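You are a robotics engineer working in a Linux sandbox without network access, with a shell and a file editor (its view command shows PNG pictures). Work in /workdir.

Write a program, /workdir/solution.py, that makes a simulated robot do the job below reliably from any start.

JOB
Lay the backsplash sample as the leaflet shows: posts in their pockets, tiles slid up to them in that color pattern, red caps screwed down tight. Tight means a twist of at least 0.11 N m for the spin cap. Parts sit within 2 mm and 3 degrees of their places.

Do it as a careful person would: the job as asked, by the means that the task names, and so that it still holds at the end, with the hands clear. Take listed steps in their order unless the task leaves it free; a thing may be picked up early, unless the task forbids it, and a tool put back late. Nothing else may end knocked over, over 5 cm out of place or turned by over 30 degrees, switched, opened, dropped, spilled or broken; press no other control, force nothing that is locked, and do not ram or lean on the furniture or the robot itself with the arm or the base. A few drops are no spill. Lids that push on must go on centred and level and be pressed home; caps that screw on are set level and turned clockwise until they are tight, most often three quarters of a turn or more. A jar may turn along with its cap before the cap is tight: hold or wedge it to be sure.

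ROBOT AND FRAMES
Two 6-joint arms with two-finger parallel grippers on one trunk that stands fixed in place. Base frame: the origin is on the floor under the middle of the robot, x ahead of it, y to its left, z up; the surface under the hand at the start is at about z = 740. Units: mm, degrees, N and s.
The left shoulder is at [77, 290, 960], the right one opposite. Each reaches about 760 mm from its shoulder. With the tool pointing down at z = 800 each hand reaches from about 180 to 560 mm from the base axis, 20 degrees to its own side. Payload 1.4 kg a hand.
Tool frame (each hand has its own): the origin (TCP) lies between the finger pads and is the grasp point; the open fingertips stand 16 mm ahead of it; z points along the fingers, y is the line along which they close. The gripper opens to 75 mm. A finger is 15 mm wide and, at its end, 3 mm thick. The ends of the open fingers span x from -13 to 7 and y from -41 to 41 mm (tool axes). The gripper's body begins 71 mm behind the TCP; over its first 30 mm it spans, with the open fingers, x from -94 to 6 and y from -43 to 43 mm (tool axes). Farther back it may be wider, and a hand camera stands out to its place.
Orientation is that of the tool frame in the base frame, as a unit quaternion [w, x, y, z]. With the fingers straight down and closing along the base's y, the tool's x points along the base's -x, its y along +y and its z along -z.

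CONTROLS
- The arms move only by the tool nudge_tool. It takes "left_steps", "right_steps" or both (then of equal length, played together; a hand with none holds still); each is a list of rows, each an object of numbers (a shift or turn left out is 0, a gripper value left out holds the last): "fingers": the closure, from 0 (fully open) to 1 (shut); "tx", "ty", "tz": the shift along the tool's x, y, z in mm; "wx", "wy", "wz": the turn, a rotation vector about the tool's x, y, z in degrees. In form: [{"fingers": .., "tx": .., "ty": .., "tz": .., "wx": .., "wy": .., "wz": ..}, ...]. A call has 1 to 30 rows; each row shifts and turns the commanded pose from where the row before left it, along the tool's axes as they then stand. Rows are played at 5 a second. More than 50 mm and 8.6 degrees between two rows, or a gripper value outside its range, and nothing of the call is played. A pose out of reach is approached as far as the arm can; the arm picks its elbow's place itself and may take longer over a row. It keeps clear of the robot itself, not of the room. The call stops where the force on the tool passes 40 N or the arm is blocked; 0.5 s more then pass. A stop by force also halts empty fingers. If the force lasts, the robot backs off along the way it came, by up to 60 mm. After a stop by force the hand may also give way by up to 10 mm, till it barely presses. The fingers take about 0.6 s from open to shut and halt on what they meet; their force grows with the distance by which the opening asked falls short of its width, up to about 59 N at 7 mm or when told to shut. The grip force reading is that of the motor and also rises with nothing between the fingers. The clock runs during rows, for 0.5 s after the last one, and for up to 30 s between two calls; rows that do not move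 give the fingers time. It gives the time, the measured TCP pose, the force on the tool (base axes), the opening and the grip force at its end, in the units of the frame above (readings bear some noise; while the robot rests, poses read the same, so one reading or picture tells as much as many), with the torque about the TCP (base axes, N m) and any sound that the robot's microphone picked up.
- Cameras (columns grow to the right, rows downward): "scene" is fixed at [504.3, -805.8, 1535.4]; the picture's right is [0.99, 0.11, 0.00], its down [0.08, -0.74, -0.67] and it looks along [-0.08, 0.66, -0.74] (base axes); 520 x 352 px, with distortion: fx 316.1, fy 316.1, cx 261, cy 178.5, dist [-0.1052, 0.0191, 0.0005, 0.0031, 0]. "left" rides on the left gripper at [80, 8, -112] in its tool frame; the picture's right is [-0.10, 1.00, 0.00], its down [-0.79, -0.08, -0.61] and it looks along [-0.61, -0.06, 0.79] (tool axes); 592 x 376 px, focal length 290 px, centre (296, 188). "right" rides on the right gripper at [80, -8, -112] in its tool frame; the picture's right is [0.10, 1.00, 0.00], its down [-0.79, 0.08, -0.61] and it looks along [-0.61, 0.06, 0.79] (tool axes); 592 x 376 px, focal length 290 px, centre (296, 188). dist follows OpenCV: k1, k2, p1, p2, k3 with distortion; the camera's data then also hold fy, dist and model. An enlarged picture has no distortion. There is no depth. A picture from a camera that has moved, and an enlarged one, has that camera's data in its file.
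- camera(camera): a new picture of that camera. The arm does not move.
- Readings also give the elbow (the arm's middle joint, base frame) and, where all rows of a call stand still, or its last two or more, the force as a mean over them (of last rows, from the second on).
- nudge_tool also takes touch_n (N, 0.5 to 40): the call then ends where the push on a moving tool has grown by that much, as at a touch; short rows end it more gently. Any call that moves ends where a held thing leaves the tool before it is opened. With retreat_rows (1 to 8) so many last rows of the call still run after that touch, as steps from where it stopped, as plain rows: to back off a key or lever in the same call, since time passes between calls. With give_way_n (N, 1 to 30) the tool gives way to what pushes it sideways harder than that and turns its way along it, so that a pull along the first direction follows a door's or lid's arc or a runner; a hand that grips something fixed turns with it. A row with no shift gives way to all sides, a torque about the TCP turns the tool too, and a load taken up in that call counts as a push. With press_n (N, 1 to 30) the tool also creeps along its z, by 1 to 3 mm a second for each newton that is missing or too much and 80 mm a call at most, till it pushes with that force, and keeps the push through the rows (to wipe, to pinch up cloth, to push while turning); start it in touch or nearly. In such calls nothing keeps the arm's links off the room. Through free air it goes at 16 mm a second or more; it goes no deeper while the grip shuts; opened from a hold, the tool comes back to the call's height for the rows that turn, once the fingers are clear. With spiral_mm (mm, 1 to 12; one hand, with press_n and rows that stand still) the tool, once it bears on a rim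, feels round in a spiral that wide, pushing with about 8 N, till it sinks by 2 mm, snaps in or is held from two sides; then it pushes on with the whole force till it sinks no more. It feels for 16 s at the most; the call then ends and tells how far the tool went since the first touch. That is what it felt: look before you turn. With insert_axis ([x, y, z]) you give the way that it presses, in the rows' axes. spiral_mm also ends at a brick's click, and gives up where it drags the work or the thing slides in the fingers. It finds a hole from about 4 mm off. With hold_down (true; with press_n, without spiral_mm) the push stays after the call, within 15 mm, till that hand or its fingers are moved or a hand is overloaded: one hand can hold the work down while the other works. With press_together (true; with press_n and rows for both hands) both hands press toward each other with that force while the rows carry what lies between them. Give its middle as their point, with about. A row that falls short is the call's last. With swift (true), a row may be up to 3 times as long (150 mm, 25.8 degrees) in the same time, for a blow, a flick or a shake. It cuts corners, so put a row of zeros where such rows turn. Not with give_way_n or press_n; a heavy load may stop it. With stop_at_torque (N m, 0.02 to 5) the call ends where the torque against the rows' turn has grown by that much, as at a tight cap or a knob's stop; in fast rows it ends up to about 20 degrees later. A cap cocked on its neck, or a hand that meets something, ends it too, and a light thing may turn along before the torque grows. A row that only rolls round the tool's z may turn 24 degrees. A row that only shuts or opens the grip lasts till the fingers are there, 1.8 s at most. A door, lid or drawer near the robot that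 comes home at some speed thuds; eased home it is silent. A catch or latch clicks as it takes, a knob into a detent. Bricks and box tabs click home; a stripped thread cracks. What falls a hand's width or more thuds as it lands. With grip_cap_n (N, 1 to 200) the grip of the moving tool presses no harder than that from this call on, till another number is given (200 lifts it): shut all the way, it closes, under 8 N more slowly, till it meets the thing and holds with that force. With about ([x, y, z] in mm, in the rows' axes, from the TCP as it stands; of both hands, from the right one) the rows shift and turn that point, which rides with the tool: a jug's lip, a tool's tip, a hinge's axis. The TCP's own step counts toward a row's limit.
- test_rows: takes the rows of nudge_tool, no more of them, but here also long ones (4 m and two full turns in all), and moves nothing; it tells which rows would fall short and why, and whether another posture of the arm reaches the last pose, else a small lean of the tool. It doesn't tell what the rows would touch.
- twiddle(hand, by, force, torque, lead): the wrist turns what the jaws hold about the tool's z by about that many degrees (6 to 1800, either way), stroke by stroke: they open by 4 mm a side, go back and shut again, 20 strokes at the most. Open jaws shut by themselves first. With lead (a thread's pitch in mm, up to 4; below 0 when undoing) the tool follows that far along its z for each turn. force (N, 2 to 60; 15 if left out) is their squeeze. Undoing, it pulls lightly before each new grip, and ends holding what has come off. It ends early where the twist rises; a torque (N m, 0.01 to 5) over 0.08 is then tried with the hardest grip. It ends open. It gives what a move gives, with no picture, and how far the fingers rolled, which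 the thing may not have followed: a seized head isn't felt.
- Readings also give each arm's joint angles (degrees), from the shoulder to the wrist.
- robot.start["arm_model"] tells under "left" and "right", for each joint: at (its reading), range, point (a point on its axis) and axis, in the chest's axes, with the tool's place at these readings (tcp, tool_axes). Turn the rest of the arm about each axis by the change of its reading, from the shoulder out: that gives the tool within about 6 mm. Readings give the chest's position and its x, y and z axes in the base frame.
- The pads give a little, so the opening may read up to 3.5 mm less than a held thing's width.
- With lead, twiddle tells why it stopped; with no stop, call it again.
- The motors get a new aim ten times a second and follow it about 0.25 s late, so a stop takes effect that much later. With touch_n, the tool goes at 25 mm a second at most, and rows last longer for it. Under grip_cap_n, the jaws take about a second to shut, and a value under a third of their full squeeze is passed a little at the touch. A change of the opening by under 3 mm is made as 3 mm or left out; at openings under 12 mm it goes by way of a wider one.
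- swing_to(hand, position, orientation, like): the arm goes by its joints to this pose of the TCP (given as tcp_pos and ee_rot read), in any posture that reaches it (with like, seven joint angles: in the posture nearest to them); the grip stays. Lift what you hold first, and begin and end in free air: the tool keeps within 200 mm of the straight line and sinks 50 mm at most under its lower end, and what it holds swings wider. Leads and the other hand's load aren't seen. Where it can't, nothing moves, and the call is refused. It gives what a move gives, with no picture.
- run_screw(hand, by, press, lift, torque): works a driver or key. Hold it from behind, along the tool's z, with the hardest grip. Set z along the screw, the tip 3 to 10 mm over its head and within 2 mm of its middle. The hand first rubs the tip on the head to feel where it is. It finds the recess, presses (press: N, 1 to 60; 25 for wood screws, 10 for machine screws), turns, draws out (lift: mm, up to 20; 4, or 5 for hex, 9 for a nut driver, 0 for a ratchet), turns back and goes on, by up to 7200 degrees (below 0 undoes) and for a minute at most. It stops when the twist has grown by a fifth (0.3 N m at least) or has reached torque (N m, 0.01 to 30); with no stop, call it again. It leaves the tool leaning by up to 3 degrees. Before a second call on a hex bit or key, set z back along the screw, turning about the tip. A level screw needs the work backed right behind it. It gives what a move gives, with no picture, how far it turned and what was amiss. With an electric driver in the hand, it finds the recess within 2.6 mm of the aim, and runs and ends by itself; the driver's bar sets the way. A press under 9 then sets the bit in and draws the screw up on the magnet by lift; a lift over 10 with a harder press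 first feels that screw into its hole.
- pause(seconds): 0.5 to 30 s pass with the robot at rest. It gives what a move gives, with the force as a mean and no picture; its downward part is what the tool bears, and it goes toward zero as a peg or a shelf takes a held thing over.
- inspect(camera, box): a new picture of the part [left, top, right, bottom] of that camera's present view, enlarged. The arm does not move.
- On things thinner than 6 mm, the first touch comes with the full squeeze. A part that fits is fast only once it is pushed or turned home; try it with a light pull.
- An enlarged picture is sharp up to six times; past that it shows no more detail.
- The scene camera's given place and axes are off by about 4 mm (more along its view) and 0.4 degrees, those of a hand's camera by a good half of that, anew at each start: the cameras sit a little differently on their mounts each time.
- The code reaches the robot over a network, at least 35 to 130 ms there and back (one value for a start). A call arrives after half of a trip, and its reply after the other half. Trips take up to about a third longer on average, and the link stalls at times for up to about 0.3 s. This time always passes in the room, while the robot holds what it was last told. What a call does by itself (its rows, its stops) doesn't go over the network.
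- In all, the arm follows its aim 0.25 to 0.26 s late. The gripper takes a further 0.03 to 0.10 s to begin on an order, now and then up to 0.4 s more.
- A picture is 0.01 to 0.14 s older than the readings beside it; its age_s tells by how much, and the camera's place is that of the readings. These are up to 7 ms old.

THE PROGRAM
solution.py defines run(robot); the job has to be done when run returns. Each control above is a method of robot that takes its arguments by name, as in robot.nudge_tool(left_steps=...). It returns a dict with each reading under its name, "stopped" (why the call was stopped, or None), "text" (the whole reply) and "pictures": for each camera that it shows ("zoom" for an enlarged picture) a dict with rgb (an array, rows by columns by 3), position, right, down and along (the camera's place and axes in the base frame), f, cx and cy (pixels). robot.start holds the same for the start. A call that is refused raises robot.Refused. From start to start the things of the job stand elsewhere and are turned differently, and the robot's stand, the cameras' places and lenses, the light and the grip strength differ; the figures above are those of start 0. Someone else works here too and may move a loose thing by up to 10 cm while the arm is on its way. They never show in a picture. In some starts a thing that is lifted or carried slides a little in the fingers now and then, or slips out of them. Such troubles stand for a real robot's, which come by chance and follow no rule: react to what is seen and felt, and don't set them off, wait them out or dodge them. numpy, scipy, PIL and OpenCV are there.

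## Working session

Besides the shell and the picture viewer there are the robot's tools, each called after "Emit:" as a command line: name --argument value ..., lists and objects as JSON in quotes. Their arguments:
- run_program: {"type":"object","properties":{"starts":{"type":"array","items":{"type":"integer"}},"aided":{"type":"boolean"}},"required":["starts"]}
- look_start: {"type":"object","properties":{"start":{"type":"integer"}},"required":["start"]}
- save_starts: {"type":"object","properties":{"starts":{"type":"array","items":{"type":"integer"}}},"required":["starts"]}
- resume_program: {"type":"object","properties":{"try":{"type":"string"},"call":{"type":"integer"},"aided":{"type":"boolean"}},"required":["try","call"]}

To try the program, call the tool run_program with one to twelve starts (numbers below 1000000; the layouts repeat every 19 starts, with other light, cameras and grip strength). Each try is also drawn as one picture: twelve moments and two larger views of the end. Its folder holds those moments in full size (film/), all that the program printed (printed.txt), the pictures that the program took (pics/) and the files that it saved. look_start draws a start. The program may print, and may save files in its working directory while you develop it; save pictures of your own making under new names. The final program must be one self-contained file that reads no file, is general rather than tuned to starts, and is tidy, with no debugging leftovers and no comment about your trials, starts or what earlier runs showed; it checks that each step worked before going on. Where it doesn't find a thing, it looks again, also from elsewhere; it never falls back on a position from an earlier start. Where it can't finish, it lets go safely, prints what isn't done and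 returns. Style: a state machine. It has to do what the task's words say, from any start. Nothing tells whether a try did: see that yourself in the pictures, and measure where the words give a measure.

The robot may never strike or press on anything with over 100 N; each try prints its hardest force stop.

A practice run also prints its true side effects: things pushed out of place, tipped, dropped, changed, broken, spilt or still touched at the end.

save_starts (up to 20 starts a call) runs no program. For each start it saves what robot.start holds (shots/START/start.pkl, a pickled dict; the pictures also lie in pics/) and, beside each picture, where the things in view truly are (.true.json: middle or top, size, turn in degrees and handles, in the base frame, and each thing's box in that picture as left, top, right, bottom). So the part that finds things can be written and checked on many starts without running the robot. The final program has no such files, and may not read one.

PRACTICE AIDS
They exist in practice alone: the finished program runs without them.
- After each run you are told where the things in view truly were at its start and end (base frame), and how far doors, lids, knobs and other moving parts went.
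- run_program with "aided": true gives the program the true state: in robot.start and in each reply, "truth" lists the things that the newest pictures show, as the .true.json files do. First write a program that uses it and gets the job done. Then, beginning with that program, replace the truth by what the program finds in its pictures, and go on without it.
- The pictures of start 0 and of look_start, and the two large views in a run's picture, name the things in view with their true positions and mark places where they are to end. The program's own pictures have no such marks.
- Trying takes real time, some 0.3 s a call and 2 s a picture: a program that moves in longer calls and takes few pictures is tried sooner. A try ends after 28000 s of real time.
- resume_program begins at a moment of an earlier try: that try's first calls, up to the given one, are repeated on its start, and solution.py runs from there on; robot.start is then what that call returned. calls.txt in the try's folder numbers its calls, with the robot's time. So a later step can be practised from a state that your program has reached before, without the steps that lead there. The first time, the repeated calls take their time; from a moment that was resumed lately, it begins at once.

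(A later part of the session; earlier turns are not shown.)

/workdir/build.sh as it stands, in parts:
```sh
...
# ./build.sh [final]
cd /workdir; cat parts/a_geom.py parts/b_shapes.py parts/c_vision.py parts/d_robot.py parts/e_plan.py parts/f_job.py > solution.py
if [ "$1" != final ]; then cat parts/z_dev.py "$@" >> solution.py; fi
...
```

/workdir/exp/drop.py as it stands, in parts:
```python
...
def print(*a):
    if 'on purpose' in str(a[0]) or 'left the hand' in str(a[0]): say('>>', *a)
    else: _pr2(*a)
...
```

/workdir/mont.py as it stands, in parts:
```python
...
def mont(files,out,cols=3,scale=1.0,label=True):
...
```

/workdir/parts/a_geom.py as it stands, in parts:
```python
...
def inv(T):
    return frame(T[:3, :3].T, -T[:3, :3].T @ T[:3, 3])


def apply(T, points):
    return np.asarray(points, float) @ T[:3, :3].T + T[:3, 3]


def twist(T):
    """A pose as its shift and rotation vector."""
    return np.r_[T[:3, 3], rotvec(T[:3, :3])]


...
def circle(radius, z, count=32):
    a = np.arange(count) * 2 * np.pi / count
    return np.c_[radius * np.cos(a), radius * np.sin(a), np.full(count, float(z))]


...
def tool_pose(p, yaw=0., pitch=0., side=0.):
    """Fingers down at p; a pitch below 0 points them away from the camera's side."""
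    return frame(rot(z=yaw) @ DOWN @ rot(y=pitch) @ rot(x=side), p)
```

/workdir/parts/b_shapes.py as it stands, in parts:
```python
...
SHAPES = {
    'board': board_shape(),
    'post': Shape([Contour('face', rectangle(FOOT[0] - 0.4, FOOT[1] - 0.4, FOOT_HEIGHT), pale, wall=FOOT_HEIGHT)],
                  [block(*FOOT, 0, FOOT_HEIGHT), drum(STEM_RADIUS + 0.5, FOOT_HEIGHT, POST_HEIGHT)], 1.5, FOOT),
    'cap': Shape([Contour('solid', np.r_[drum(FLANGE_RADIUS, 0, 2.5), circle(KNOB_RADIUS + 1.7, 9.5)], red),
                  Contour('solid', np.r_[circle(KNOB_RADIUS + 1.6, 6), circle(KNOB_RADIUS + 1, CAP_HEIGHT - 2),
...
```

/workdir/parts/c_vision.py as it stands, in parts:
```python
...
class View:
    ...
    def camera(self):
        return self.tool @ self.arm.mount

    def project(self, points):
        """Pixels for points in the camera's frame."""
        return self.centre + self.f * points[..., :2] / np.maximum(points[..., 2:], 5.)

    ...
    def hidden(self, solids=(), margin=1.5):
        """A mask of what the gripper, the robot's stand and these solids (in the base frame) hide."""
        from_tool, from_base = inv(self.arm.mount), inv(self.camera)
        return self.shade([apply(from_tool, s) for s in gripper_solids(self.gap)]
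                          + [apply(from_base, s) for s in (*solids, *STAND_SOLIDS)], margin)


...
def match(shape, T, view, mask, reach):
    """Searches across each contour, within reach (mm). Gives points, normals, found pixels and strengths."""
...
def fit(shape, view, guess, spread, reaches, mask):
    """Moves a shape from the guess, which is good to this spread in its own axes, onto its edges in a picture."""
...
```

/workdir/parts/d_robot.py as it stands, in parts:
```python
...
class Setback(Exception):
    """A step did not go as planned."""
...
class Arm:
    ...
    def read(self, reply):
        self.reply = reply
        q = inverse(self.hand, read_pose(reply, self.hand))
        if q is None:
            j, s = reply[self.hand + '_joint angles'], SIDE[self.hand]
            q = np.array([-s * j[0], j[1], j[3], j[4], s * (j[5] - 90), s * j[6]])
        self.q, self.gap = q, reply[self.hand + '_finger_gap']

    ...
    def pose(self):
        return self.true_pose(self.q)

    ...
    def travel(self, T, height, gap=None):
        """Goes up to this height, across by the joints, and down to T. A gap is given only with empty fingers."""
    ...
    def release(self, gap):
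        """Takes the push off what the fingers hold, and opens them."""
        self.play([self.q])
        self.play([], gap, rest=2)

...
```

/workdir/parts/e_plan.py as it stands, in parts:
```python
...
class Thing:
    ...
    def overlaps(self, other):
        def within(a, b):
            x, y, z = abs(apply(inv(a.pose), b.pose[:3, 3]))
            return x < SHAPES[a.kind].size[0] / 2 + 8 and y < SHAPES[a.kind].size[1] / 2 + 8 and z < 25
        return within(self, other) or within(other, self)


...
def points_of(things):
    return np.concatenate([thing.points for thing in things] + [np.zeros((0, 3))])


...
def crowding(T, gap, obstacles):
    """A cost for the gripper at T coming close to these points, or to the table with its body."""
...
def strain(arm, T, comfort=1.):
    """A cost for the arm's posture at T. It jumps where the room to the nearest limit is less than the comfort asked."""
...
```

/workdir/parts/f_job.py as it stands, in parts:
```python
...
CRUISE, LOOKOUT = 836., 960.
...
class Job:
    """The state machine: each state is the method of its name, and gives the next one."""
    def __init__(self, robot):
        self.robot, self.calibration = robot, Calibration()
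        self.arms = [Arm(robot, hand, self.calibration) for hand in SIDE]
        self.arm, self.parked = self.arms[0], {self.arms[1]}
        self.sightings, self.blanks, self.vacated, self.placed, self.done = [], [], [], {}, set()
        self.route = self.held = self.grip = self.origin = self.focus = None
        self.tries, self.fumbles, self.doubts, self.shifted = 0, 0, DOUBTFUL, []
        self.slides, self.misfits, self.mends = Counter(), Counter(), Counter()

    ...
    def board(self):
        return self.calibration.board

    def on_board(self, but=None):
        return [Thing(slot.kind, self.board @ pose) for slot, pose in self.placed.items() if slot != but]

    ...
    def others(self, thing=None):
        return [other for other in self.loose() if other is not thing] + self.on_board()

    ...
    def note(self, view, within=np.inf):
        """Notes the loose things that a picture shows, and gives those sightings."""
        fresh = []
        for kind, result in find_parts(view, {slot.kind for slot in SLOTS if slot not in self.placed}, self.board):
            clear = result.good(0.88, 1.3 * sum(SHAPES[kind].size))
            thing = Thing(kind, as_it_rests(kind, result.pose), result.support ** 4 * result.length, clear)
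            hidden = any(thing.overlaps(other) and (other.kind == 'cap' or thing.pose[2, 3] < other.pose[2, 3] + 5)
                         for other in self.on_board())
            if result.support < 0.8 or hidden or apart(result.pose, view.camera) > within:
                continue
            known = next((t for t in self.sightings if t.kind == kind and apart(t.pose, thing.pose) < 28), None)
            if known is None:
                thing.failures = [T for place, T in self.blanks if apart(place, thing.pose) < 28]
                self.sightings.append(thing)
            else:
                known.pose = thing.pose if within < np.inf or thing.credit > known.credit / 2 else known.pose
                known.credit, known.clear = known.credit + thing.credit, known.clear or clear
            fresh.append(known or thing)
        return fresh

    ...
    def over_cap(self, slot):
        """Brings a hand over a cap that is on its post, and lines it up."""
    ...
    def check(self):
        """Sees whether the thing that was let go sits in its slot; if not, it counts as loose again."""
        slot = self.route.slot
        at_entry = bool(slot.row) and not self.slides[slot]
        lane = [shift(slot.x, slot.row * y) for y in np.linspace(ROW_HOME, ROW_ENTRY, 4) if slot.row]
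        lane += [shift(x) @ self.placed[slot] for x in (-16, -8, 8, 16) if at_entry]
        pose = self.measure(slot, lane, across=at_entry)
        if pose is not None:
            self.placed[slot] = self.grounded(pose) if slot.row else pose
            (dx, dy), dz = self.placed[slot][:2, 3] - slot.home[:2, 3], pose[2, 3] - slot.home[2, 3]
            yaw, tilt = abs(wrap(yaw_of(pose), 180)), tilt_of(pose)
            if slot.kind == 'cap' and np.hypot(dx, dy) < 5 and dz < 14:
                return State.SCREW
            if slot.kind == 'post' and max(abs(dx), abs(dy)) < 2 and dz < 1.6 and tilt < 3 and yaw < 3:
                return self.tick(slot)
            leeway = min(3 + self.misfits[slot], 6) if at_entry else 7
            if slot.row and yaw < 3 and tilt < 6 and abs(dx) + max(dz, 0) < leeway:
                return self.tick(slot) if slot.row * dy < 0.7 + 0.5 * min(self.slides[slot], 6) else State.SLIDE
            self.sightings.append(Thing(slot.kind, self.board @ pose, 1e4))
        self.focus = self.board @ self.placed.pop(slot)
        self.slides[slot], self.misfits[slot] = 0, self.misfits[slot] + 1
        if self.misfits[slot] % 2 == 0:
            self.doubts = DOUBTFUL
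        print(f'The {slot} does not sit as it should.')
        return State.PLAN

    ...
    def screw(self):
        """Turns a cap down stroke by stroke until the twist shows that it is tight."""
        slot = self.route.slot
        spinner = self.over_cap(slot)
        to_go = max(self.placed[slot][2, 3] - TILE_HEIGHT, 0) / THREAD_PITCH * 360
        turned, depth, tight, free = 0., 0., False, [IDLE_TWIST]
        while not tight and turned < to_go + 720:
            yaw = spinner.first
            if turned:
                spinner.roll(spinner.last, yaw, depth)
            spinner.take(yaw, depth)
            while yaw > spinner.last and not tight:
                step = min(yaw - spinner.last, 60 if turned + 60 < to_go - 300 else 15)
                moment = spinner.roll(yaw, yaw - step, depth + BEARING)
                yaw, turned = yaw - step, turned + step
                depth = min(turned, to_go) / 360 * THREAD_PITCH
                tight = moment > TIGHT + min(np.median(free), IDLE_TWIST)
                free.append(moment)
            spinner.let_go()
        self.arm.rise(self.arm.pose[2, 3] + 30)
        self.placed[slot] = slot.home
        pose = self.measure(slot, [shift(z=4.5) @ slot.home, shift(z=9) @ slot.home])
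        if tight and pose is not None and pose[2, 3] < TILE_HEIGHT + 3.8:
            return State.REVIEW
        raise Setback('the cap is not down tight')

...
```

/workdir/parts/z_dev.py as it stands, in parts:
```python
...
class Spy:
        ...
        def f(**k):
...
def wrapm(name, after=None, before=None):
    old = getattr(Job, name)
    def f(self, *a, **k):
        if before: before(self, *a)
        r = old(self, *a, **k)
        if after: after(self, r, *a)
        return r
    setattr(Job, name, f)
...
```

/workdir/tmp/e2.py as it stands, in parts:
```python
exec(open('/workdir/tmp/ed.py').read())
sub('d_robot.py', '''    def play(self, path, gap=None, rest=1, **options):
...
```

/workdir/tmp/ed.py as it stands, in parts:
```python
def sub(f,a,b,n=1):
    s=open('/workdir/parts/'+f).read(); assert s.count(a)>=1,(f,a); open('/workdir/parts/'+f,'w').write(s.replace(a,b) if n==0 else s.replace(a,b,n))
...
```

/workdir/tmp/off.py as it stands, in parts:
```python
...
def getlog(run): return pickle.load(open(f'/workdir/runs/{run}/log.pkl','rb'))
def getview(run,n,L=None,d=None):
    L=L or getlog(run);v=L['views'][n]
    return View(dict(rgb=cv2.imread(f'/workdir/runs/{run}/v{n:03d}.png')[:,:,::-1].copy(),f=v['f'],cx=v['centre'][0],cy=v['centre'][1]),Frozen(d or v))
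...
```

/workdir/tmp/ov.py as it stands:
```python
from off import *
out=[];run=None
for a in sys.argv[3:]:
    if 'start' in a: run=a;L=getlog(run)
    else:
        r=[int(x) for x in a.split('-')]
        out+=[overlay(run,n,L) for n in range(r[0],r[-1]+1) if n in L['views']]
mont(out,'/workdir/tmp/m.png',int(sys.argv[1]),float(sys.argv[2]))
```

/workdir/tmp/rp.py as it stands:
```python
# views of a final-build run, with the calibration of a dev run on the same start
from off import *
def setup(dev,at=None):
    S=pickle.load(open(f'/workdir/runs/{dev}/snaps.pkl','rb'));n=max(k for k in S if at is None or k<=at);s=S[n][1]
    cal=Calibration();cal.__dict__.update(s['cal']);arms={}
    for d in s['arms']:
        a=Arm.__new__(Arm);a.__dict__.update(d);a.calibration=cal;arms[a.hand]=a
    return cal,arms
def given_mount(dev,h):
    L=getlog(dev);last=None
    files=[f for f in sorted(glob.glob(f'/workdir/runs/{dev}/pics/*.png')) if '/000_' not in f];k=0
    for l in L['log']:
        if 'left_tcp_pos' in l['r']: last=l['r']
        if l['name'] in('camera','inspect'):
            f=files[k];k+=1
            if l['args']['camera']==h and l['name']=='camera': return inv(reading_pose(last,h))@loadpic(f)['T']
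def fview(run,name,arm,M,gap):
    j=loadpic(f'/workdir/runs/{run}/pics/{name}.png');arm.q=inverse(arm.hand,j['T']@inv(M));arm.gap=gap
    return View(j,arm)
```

View /workdir/tmp/m.png

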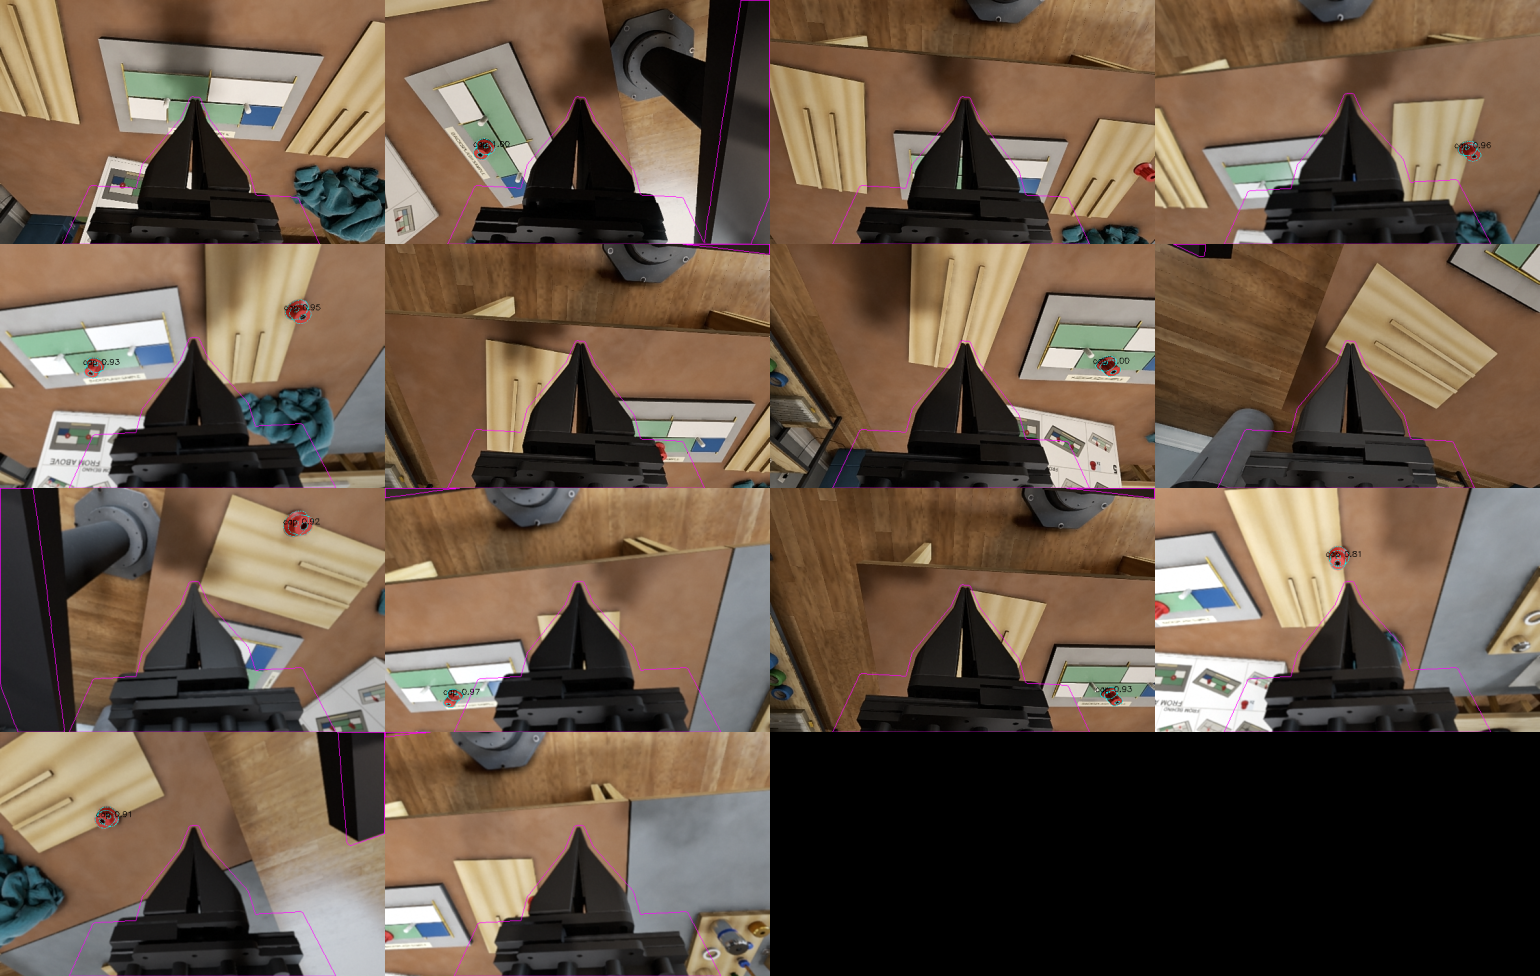

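```bash
cd /workdir && python3 - <<'E'
exec(open('/workdir/tmp/ed.py').read())
sub('f_job.py',"""            hidden = any(thing.overlaps(other) and (other.kind == 'cap' or thing.pose[2, 3] < other.pose[2, 3] + 5)
                         for other in self.on_board())
            if result.support < 0.8 or hidden or""","""            laid = any(other.kind == 'cap' if kind == 'cap' else thing.pose[2, 3] < other.pose[2, 3] + 5
                       for other in self.on_board() if thing.overlaps(other))
            if result.support < 0.8 or laid or""")
s=open('parts/f_job.py').read().replace('self.slides','self.worked');open('parts/f_job.py','w').write(s)
sub('f_job.py',"""        at_entry = bool(slot.row) and not self.worked[slot]
""","""        just_put = not self.worked[slot]
        at_entry = just_put and bool(slot.row)
""")
sub('f_job.py',"if slot.kind == 'cap' and np.hypot(dx, dy) < 5 and dz < 14:","if slot.kind == 'cap' and np.hypot(dx, dy) < 5 and dz < 14 and (dz > 5 or not just_put):")
sub('f_job.py',"""        spinner = self.over_cap(slot)
        to_go""","""        spinner = self.over_cap(slot)
        self.worked[slot] += 1
        to_go""")
E
grep -n "worked" parts/*.py | cut -c1-170; cat exp/drop.py
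cat > exp/late.py <<'E'


# experiment: with all tiles laid, the board's estimate is thrown off, and the second cap is let fall over the tiles
RNG = np.random.default_rng(); COUNT = Counter()
_tick = Job.tick
def _dtick(self, slot):
    r = _tick(self, slot)
    if len(self.done) == 7:
        d = RNG.choice([-1, 1]) * RNG.uniform(15, 40)
        self.calibration.state[26:28] += d * self.board[:2, 0]; print('THROWN OFF by %.0f after %d' % (d, len(self.done)))
    return r
Job.tick = _dtick
def cap_truth(robot):
    return [(t['centre'], t.get('tilt')) for t in robot.camera(camera='scene').get('truth', []) if t['name'] == 'spin cap']
_put = Job.put
def _dput(self):
    if self.fumbles or len(self.done) < 8 or COUNT['drops'] >= 2: return _put(self)
    COUNT['drops'] += 1; self.tries = 0
    arm = self.arm
    for _ in range(500):
        p = apply(self.board, (RNG.uniform(-150, 150), RNG.uniform(-45, 45), 85))
        T = tool_pose(p, RNG.uniform(-180, 180), RNG.choice([-1, 1]) * RNG.uniform(42, 55) * (COUNT['drops'] - 1))
        if p[0] > 280 and strain(arm, T) < 3 and crowding(T, 60., points_of(self.others())) == 0: break
    arm.travel(T, CRUISE + 20)
    arm.release(60.); self.robot.pause(seconds=2)
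    print('DROP', cap_truth(self.robot))
    raise Setback('dropped on purpose')
Job.put = _dput
wrapm('stand_up', lambda j, r: print('STOOD', cap_truth(j.robot)))
E
./build.sh exp/late.py; awk 'length>124{print FILENAME": "FNR}' parts/[a-f]*.py
```

```text
parts/f_job.py:78:        self.worked, self.misfits, self.mends = Counter(), Counter(), Counter()
parts/f_job.py:275:        self.worked[slot] += 1
parts/f_job.py:502:        just_put = not self.worked[slot]
parts/f_job.py:517:                return self.tick(slot) if slot.row * dy < 0.7 + 0.5 * min(self.worked[slot], 6) else State.SLIDE
parts/f_job.py:520:        self.worked[slot], self.misfits[slot] = 0, self.misfits[slot] + 1
parts/f_job.py:544:        self.worked[slot] += 1

RNG = np.random.default_rng(); ARMED = []; DROPS = Counter()
_put = Job.put
def _dput(self):
    if not DROPS[self.route.slot] and not self.fumbles and RNG.random() < 0.6:
        DROPS[self.route.slot] += 1; ARMED.append(self.held.kind)
    return _put(self)
Job.put = _dput
_play = Arm.play
def _dplay(self, path, gap=None, wait=0, rest=1, **options):
    if not ARMED: return _play(self, path, gap, wait, rest, **options)
    kind = ARMED.pop(); rows = []
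    for q in path:
        goal = forward(self.hand, q); rows += rows_between(self.aim, goal); self.aim = goal
    k = int(RNG.integers(4, max(5, min(len(rows) - 3, 27))))
    rows = rows[:k + 2]; rows[k] = dict(rows[k], fingers=float(np.clip(1 - (self.gap + 14) / FULL_GAP, 0, 1)))
    self.read(self.robot.nudge_tool(**{self.hand + '_steps': rows})); self.aim = read_pose(self.reply, self.hand)
    r = self.robot.camera(camera='scene')
    name = {'post': 'leveling post', 'cap': 'spin cap'}.get(kind, kind)
    t = min([t for t in r.get('truth', []) if t['name'] == name], key=lambda t: norm(np.array(t['centre'][:2]) - self.pose[:2, 3]), default=None)
    print('DROP', kind, 'row', k, 'of', len(path), 'tcp', np.int32(self.pose[:3, 3]), t and (t['centre'], t.get('size'), {a: b for a, b in t.items() if 'tilt' in a or 'tip' in a}))
    raise Setback('dropped on purpose')
Arm.play = _dplay
_pr2 = print
def print(*a):
    if 'on purpose' in str(a[0]) or 'left the hand' in str(a[0]): say('>>', *a)
    else: _pr2(*a)
_screw = Job.screw
def _noscrew(self):
    self.placed[self.route.slot] = shift(self.route.slot.x, 0, THREAD_START)
    return self.tick(self.route.slot)
Job.screw = _noscrew
```

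Emit:
run_program --starts '[10,5,16,18]' --aided true

```text
start 10: the program ran to its end; ended at 1407 s after 952 calls; force stops 0; side effects: none; picture: runs/042_start10/film.png
truly, at the start (base frame, mm): tile backer board middle [545.0, -120.0, 749.0], turned 91.0 degrees; green long tile middle [600.0, -473.0, 758.0], turned -98.0 degrees; white long tile middle [653.0, 188.0, 758.0], turned -92.0 degrees; green long tile middle [573.0, 191.0, 758.0], turned -92.0 degrees; white half tile middle [521.0, -462.0, 758.0], turned -98.0 degrees; blue half tile middle [441.0, -452.0, 758.0], turned -98.0 degrees; leveling post middle [442.0, 277.0, 764.0], turned 15.0 degrees; leveling post middle [354.0, -421.0, 764.0], turned 127.0 degrees; spin cap middle [506.0, 271.0, 760.0], turned 156.0 degrees; spin cap middle [457.0, -537.0, 760.0], turned -176.0 degrees; right tile board middle [486.0, -458.0, 747.0], turned -98.0 degrees; left tile board middle [538.0, 193.0, 747.0], turned -92.0 degrees
truly, at the end (base frame, mm): tile backer board middle [545.0, -120.0, 749.0], turned 91.0 degrees; green long tile middle [573.0, -120.0, 758.0], turned 92.0 degrees; white long tile middle [517.0, -44.0, 758.0], turned -89.0 degrees; green long tile middle [520.0, -197.0, 758.0], turned -89.0 degrees; white half tile middle [574.0, -234.0, 758.0], turned -90.0 degrees; blue half tile middle [570.0, -5.0, 758.0], turned 91.0 degrees; leveling post middle [547.0, -196.0, 768.0], turned -91.0 degrees; spin cap middle [547.0, -196.0, 776.0], turned -97.0 degrees; spin cap middle [545.0, -43.0, 776.0], turned -178.0 degrees; right tile board middle [486.0, -458.0, 747.0], turned -98.0 degrees; left tile board middle [538.0, 193.0, 747.0], turned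 -92.0 degrees
[88] The right post does not sit as it should.
[141] Setback in PUT: the left arm was stopped: stopped in row 4 (left hand): the held thing left the tool; the commanded pose is now the measured one.
[142] The green long tile has left the hand.
[239] Setback in PUT: the left arm was stopped: stopped in row 5 (left hand): the held thing left the tool; the commanded pose is now the measured one.
[240] The white long tile has left the hand.
[422] Setback in PUT: the right hand stays 11 mm from its aim.
[456] THROWN OFF by 28 after 7
[487] The left cap does not sit as it should.
[523] The left cap does not sit as it should.
[641] Setback in SCREW: the right arm was stopped: stopped in row 4 (right hand): the held thing left the tool; the commanded pose is now the measured one.
[670] The rear right white long tile stands 1.5 mm off.
[682] The front right blue half tile stands 1.3 mm off.
[773] DROP [([504.0, 17.0, 776.0], 0), ([544.0, -43.0, 776.0], 0)]
[773] Setback in PUT: dropped on purpose.
[774] The cap has left the hand.
[798] DROP [([548.0, -375.0, 758.0], 115), ([544.0, -43.0, 776.0], 0)]
[798] Setback in PUT: dropped on purpose.
[799] The cap has left the hand.
[830] STOOD [([463.0, -250.0, 768.0], 0), ([544.0, -43.0, 776.0], 0)]
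[951] The sample is laid and both caps are tight.
front middle g -0.5 -1.6 z4.0 y1.0; rear right whi 0.1 0.3 z4.0 y0.0; rear left gree -0.2 -0.1 z4.0 y0.0; front left whi 0.1 -0.6 z4.0 y-1.0; front right bl -0.1 -0.6 z4.0 y0.0; left post 0.4 -0.7 z14.0 y-2.0; left cap 0.4 -0.7 z22.0 ; right cap 0.6 -1.3 z22.0 
standoffs 1.5 -0.3 1.3 0.3 0.3 1.1 0.7 0.1

start 5: the program ran to its end; ended at 1251 s after 851 calls; force stops 0; side effects: none; picture: runs/042_start5/film.png
truly, at the start (base frame, mm): tile backer board middle [402.0, -184.0, 749.0], turned 89.0 degrees; green long tile middle [507.0, -482.0, 758.0], turned -88.0 degrees; white long tile middle [489.0, 165.0, 758.0], turned -89.0 degrees; green long tile middle [409.0, 163.0, 758.0], turned -89.0 degrees; white half tile middle [427.0, -485.0, 758.0], turned -88.0 degrees; blue half tile middle [347.0, -488.0, 758.0], turned -88.0 degrees; leveling post middle [293.0, 198.0, 764.0], turned -110.0 degrees; leveling post middle [276.0, -530.0, 764.0], turned -88.0 degrees; spin cap middle [337.0, 121.0, 760.0], turned 116.0 degrees; spin cap middle [420.0, -558.0, 760.0], turned -94.0 degrees; right tile board middle [392.0, -486.0, 747.0], turned -88.0 degrees; left tile board middle [374.0, 163.0, 747.0], turned -89.0 degrees; cold handle middle [494.0, 650.0, 787.0], turned -90.0 degrees; knurled bonnet nut middle [500.0, 733.0, 766.0], turned -90.0 degrees; bearing ring middle [590.0, 650.0, 760.0], turned -90.0 degrees
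truly, at the end (base frame, mm): tile backer board middle [403.0, -185.0, 749.0], turned 90.0 degrees; green long tile middle [429.0, -185.0, 758.0], turned 90.0 degrees; white long tile middle [377.0, -108.0, 758.0], turned -91.0 degrees; green long tile middle [375.0, -261.0, 758.0], turned -90.0 degrees; white half tile middle [428.0, -299.0, 758.0], turned 89.0 degrees; blue half tile middle [431.0, -70.0, 758.0], turned 90.0 degrees; leveling post middle [404.0, -108.0, 768.0], turned -93.0 degrees; spin cap middle [402.0, -261.0, 776.0], turned -117.0 degrees; spin cap middle [404.0, -108.0, 776.0], turned 99.0 degrees; right tile board middle [392.0, -486.0, 747.0], turned -88.0 degrees; cold handle middle [494.0, 650.0, 787.0], turned -90.0 degrees; left tile board middle [374.0, 163.0, 747.0], turned -89.0 degrees; bearing ring middle [590.0, 650.0, 760.0], turned -90.0 degrees; diverter board middle [600.0, 685.0, 748.0], turned -90.0 degrees
[265] Setback in PUT: the right arm was stopped: stopped in row 6 (right hand): the held thing left the tool; the commanded pose is now the measured one.
[266] The white half tile has left the hand.
[325] Setback in PUT: the green long tile is not in the hand as it was taken.
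[330] Setback in PUT: the green long tile is not in the hand as it was taken.
[335] Setback in PUT: the green long tile is not in the hand as it was taken.
[358] Setback in PUT: the green long tile is not in the hand as it was taken.
[363] Setback in PUT: the green long tile is not in the hand as it was taken.
[368] Setback in PUT: the green long tile is not in the hand as it was taken.
[374] Setback in PUT_BACK: the right arm was stopped: stopped in row 4 (right hand): the held thing left the tool; the commanded pose is now the measured one.
[375] The green long tile has left the hand.
[433] THROWN OFF by 20 after 7
[474] Setback in PUT: the cap does not go over the stem.
[493] Setback in PUT: the board is not where it was.
[661] DROP [([403.0, -261.0, 776.0], 0), ([438.0, -198.0, 776.0], 0)]
[661] Setback in PUT: dropped on purpose.
[662] The cap has left the hand.
[690] DROP [([403.0, -261.0, 776.0], 0), ([582.0, -501.0, 757.0], 102)]
[690] Setback in PUT: dropped on purpose.
[691] The cap has left the hand.
[724] STOOD [([403.0, -261.0, 776.0], 0), ([325.0, -186.0, 771.0], 7)]
[850] The sample is laid and both caps are tight.
front middle g 0.0 0.4 z4.0 y0.0; rear right whi 0.6 -0.4 z4.0 y-1.0; rear left gree 0.4 1.6 z4.0 y0.0; front left whi 0.6 1.4 z4.0 y-1.0; front right bl 0.4 -1.6 z4.0 y0.0; right post 0.6 -1.0 z14.0 y-3.0; left cap 0.4 1.0 z22.0 ; right cap 0.6 -1.0 z22.0 
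standoffs 0.7 0.1 -0.2 0.4 0.3

start 16: the program ran to its end; ended at 1111 s after 743 calls; force stops 0; side effects: none; picture: runs/042_start16/film.png
truly, at the start (base frame, mm): tile backer board middle [447.0, -44.0, 749.0], turned -13.0 degrees; green long tile middle [605.0, -472.0, 758.0], turned -81.0 degrees; white long tile middle [594.0, 258.0, 758.0], turned -99.0 degrees; green long tile middle [515.0, 271.0, 758.0], turned -99.0 degrees; white half tile middle [526.0, -485.0, 758.0], turned -81.0 degrees; blue half tile middle [447.0, -498.0, 758.0], turned -81.0 degrees; leveling post middle [302.0, 287.0, 758.0], turned -47.0 degrees; leveling post middle [349.0, -513.0, 764.0], turned 177.0 degrees; spin cap middle [382.0, 301.0, 760.0], turned 174.0 degrees; spin cap middle [290.0, -367.0, 755.0], turned 21.0 degrees; right tile board middle [492.0, -491.0, 747.0], turned -81.0 degrees; left tile board middle [480.0, 277.0, 747.0], turned -99.0 degrees; cold handle middle [544.0, 700.0, 787.0], turned -90.0 degrees
truly, at the end (base frame, mm): tile backer board middle [447.0, -44.0, 749.0], turned -13.0 degrees; green long tile middle [441.0, -70.0, 758.0], turned 167.0 degrees; white long tile middle [528.0, -35.0, 758.0], turned 167.0 degrees; green long tile middle [378.0, -1.0, 758.0], turned 167.0 degrees; white half tile middle [329.0, -44.0, 758.0], turned -13.0 degrees; blue half tile middle [553.0, -95.0, 758.0], turned -13.0 degrees; leveling post middle [373.0, -27.0, 768.0], turned -15.0 degrees; spin cap middle [373.0, -27.0, 776.0], turned -82.0 degrees; spin cap middle [522.0, -61.0, 776.0], turned 79.0 degrees; right tile board middle [490.0, -492.0, 747.0], turned -81.0 degrees; left tile board middle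 [481.0, 277.0, 747.0], turned -99.0 degrees; cold handle middle [544.0, 700.0, 787.0], turned -90.0 degrees
[328] THROWN OFF by -23 after 7
[350] Setback in PUT: the board is not where it was.
[494] The front right blue half tile stands 1.3 mm off.
[570] DROP [([346.0, -12.0, 776.0], 0), ([522.0, -61.0, 776.0], 0)]
[570] Setback in PUT: dropped on purpose.
[571] The cap has left the hand.
[596] DROP [([391.0, 25.0, 775.0], 80)]
[596] Setback in PUT: dropped on purpose.
[597] The cap has left the hand.
[626] STOOD [([302.0, -91.0, 768.0], 0)]
[742] The sample is laid and both caps are tight.
front middle g 0.0 -0.3 z4.0 y0.0; rear right whi 0.5 0.6 z4.0 y0.0; rear left gree -0.5 -0.0 z4.0 y0.0; front left whi -0.4 -0.1 z4.0 y0.0; front right bl 0.2 0.6 z4.0 y0.0; left post 0.5 -0.1 z14.0 y-2.0; left cap 0.5 -0.1 z22.0 ; right cap 0.5 0.3 z22.0 
standoffs 0.3 0.3 1.3 0.3 0.4 0.5 -0.1 -0.4

start 18: the program ran to its end; ended at 1115 s after 742 calls; force stops 0; side effects: none; picture: runs/042_start18/film.png
truly, at the start (base frame, mm): tile backer board middle [465.0, -118.0, 749.0], turned 85.0 degrees; green long tile middle [584.0, -487.0, 758.0], turned -95.0 degrees; white long tile middle [611.0, 225.0, 758.0], turned -91.0 degrees; green long tile middle [531.0, 226.0, 758.0], turned -91.0 degrees; white half tile middle [505.0, -480.0, 758.0], turned -95.0 degrees; blue half tile middle [425.0, -473.0, 758.0], turned -95.0 degrees; leveling post middle [332.0, 117.0, 758.0], turned 116.0 degrees; leveling post middle [379.0, -543.0, 764.0], turned 113.0 degrees; spin cap middle [439.0, 207.0, 760.0], turned 160.0 degrees; spin cap middle [439.0, -383.0, 760.0], turned -82.0 degrees; right tile board middle [470.0, -477.0, 747.0], turned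 -95.0 degrees; left tile board middle [496.0, 226.0, 747.0], turned -91.0 degrees
truly, at the end (base frame, mm): tile backer board middle [465.0, -118.0, 749.0], turned 85.0 degrees; green long tile middle [491.0, -120.0, 758.0], turned 85.0 degrees; white long tile middle [445.0, -39.0, 758.0], turned -95.0 degrees; green long tile middle [432.0, -191.0, 758.0], turned -95.0 degrees; white half tile middle [481.0, -234.0, 758.0], turned 85.0 degrees; blue half tile middle [502.0, -6.0, 758.0], turned 85.0 degrees; leveling post middle [471.0, -42.0, 768.0], turned -97.0 degrees; spin cap middle [471.0, -42.0, 776.0], turned 180.0 degrees; spin cap middle [458.0, -194.0, 776.0], turned -65.0 degrees; right tile board middle [470.0, -477.0, 747.0], turned -95.0 degrees; left tile board middle [496.0, 226.0, 747.0], turned -91.0 degrees; cold handle middle [594.0, 700.0, 787.0], turned -90.0 degrees
[399] THROWN OFF by 35 after 7
[427] Setback in PUT: the board is not where it was.
[585] DROP [([480.0, 22.0, 776.0], 0), ([458.0, -194.0, 776.0], 0)]
[585] Setback in PUT: dropped on purpose.
[586] The cap has left the hand.
[615] DROP [([461.0, -64.0, 777.0], 2), ([458.0, -194.0, 776.0], 0)]
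[615] Setback in PUT: dropped on purpose.
[616] The cap has left the hand.
[741] The sample is laid and both caps are tight.
front middle g 0.3 0.3 z4.0 y0.0; rear right whi 0.6 0.4 z4.0 y0.0; rear left gree 0.8 0.1 z4.0 y0.0; front left whi 0.4 0.4 z4.0 y0.0; front right bl 0.2 -0.7 z4.0 y0.0; right post -0.2 0.6 z14.0 y-2.0; right cap -0.2 0.6 z22.0 ; left cap 0.1 0.3 z22.0 
standoffs 0.5 -0.3 0.1 0.1 0.5
```

```bash
cd /workdir && awk '/^\[3(0[5-9]|[1-9][0-9]) /' runs/042_start5/log.txt | head -62 | cut -c1-200; cd tmp; python3 ov.py 4 0.68 042_start5 312-400
```

```text
[307 438s]  board [-0.5 -1.2 -0.5 -0.3  0.2 -0.2] s1.00 l192
[308 438s]  track white h [ 0.8  0.4 -0.5 -0.   0.  -0.1] s1.00 l195 s1.00 l195 s1.00 l195 s0.42 l87 s0.39 l81 s1.00 l195 s0.42 l87 s0.41 l84 s0.41 l84 s0.29 l66 s0.22 l45 s0.18 l39
[308 438s]  MEASURE front left white half tile [ 0.8  0.4 -0.5 -0.   0.  -0.1]
[308 438s] >> The front left white half tile is in place.
[308 438s] route front middle green long tile from [ 520.4 -459.5  753.8] cost 0.11 right grip [-10.8   0.   17.7] pitch 0 
[308 438s] APPROACH right
[311 443s] GRASP right
[313 445s]  track green l [-0.2  0.3  0.1 -0.   0.1  0. ] s0.99 l387 s0.99 l387 s0.99 l387
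[317 450s] PUT right
[321 460s]  track green l [ 0.8  0.2  3.5  0.  -1.9  0.7] s0.71 l216 s0.74 l222 s0.74 l222
[322 460s]  board [-0.   0.2  0.8  0.  -0.   0. ] s1.00 l136
[325 463s]  track green l None s0.60 l177 s0.60 l177 s0.58 l153
[325 463s] >> Setback in PUT: the green long tile is not in the hand as it was taken.
[325 463s] RECOVER right
[327 467s] PUT right
[330 470s]  track green l None s0.59 l174 s0.60 l177 s0.59 l174
[330 470s] >> Setback in PUT: the green long tile is not in the hand as it was taken.
[330 470s] RECOVER right
[332 472s] PUT right
[335 475s]  track green l None s0.61 l180 s0.61 l180 s0.61 l180
[335 475s] >> Setback in PUT: the green long tile is not in the hand as it was taken.
[335 475s] RECOVER right
[337 478s] PUT_BACK right
[344 494s] route front middle green long tile from [ 520.3 -459.9  753.5] cost 0.13 right grip [-10.8   0.   17.7] pitch 0 
[344 494s] APPROACH right
[347 497s] GRASP right
[349 498s]  track green l [-1.  -0.3  0.5 -0.2 -0.8 -0.3] s0.99 l387 s0.99 l387 s0.99 l387
[354 505s] PUT right
[358 515s]  track green l None s0.60 l180 s0.60 l180 s0.60 l180
[358 515s] >> Setback in PUT: the green long tile is not in the hand as it was taken.
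[358 515s] RECOVER right
[360 518s] PUT right
[363 521s]  track green l None s0.59 l177 s0.60 l180 s0.60 l180
[363 521s] >> Setback in PUT: the green long tile is not in the hand as it was taken.
[363 521s] RECOVER right
[365 524s] PUT right
[368 526s]  track green l None s0.62 l186 s0.62 l186 s0.63 l186
[368 526s] >> Setback in PUT: the green long tile is not in the hand as it was taken.
[368 526s] RECOVER right
[370 529s] PUT_BACK right
[374 540s] !! nudge_tool {'stopped in row 4 (right hand)': 'the held thing left the tool; the commanded pose is now the measured one'} stopped in row 4 (right hand): the held thing left the tool; the 
[374 540s] >> Setback in PUT_BACK: the right arm was stopped: stopped in row 4 (right hand): the held thing left the tool; the commanded pose is now the measured one.
[374 540s] RECOVER right
[375 542s] >> The green long tile has left the hand.
[376 544s] SURVEY right
[379 549s] board [ 404.  -167.3] 92.61 [('cap', 314, 130, 736, 816), ('cap', 436, -536, 752, 678), ('green l', 504, -452, 753, 381)] rest []
[379 549s] route front middle green long tile from [ 505.  -452.1  753.3] cost 0.00 right grip [-10.8   0.   17.7] pitch 0 
[379 549s] APPROACH right
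[382 554s] GRASP right
[384 556s]  track green l [-1.4  0.3  0.   0.3  0.1  0.2] s1.00 l384 s1.00 l384 s1.00 l384
[386 560s] PUT right
[390 570s]  track green l [ 1.1  1.4  3.2  0.  -2.   0.7] s0.69 l210 s0.68 l207 s0.71 l216
[391 570s]  board [-3.5 -0.2 -0.   0.6  0.1  0.2] s0.96 l188
[395 574s]  track green l [-0.5 -0.4 -2.6 -0.1  2.7 -0.4] s0.84 l258 s0.84 l258 s0.84 l258
[396 574s]  board [ 2.2 -0.1  0.9  0.1 -0.   0.2] s0.93 l152
[399 577s]  track green l [-0.3 -0.1 -0.9  0.   1.1 -0.1] s0.75 l231 s0.75 l231 s0.75 l231
```

View /workdir/tmp/m.png

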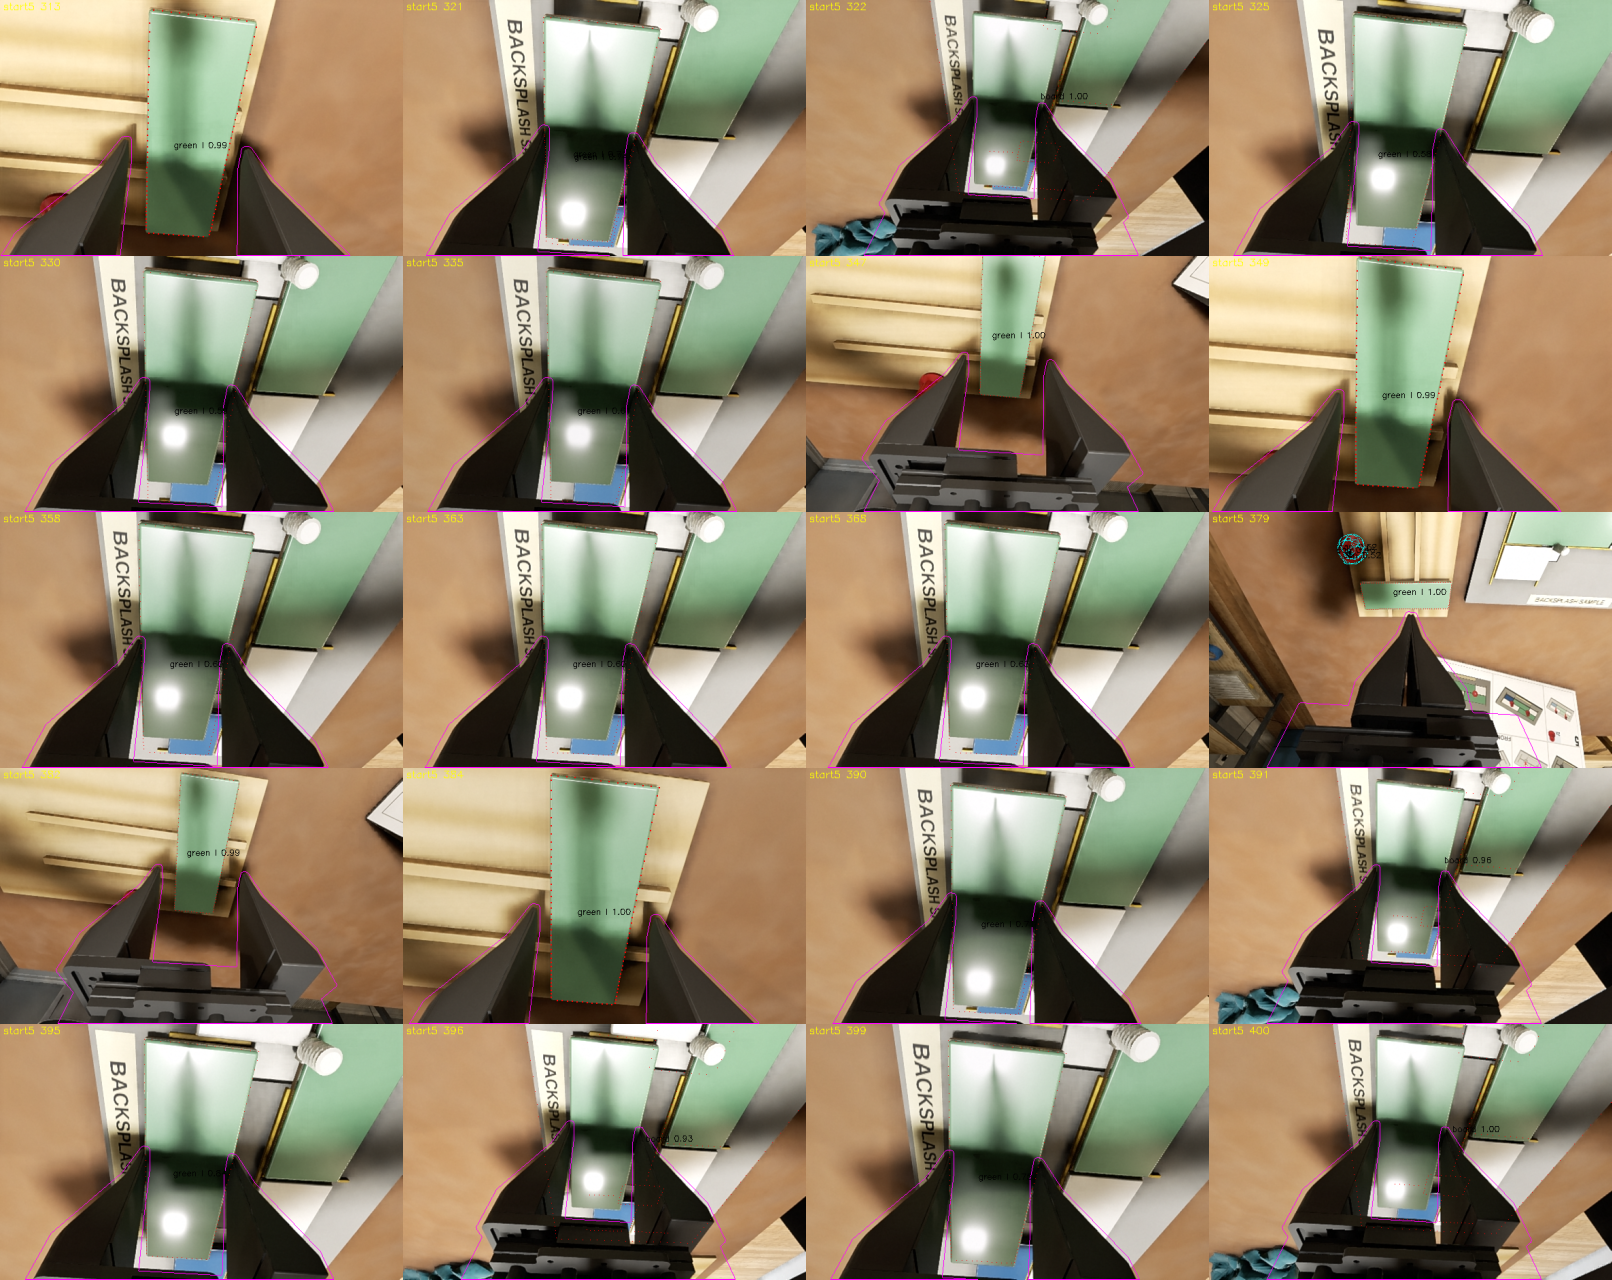

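```bash
cd /workdir/tmp && cat > t100.py <<'E'
from rp import *
out=[]
for run,n in (('042_start5',321),('042_start5',330),('042_start5',358),('042_start5',390)):
    L=getlog(run);f=[f for f in L['fits'] if f['views'][0]['n']==n][0];v=getview(run,n,L,f['views'][0]);sh=SHAPES[f['kind']]
    r=fit(sh,v,f['guess'],f['spread'],f['reaches'],v.hidden());T=inv(v.camera)@r.pose;print(n,r.support,twist(inv(f['guess'])@r.pose),v.arm.cast)
    im=cv2.resize(np.uint8(v.rgb[:,170:420,::-1]),None,fx=2.5,fy=2.5,interpolation=cv2.INTER_CUBIC)
    for m in match(sh,T,v,v.hidden(),1.5):
        p=v.project(apply(T,m[:3]));cv2.circle(im,tuple(np.int32((p-(170,0))*2.5).tolist()),1,(0,0,255))
        if m[7]>0: cv2.circle(im,tuple(np.int32((m[5:7]-(170,0))*2.5).tolist()),2,(255,0,0))
    out.append(im)
mont(out,'m.png',4,.65)
E
python3 t100.py; grep -l "not in the hand" ../runs/0[23]*/printed.txt
```

```text
321 0.696078431372549 [ 0.46 -0.12  1.31  0.04  0.41  0.38] [1. 1. 1.]
330 0.5858585858585859 [ 0.31  0.75  1.61  0.15 -2.77  0.83] [1. 1. 1.]
358 0.6 [-0.03 -0.42  1.79  0.07 -2.53  1.29] [1. 1. 1.]
390 0.6699029126213593 [ 0.69  1.02  0.63 -0.02  0.56  0.25] [1. 1. 1.]
../runs/023_start48/printed.txt
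../runs/023_start53/printed.txt
../runs/026_start95/printed.txt
../runs/035_start195/printed.txt
```

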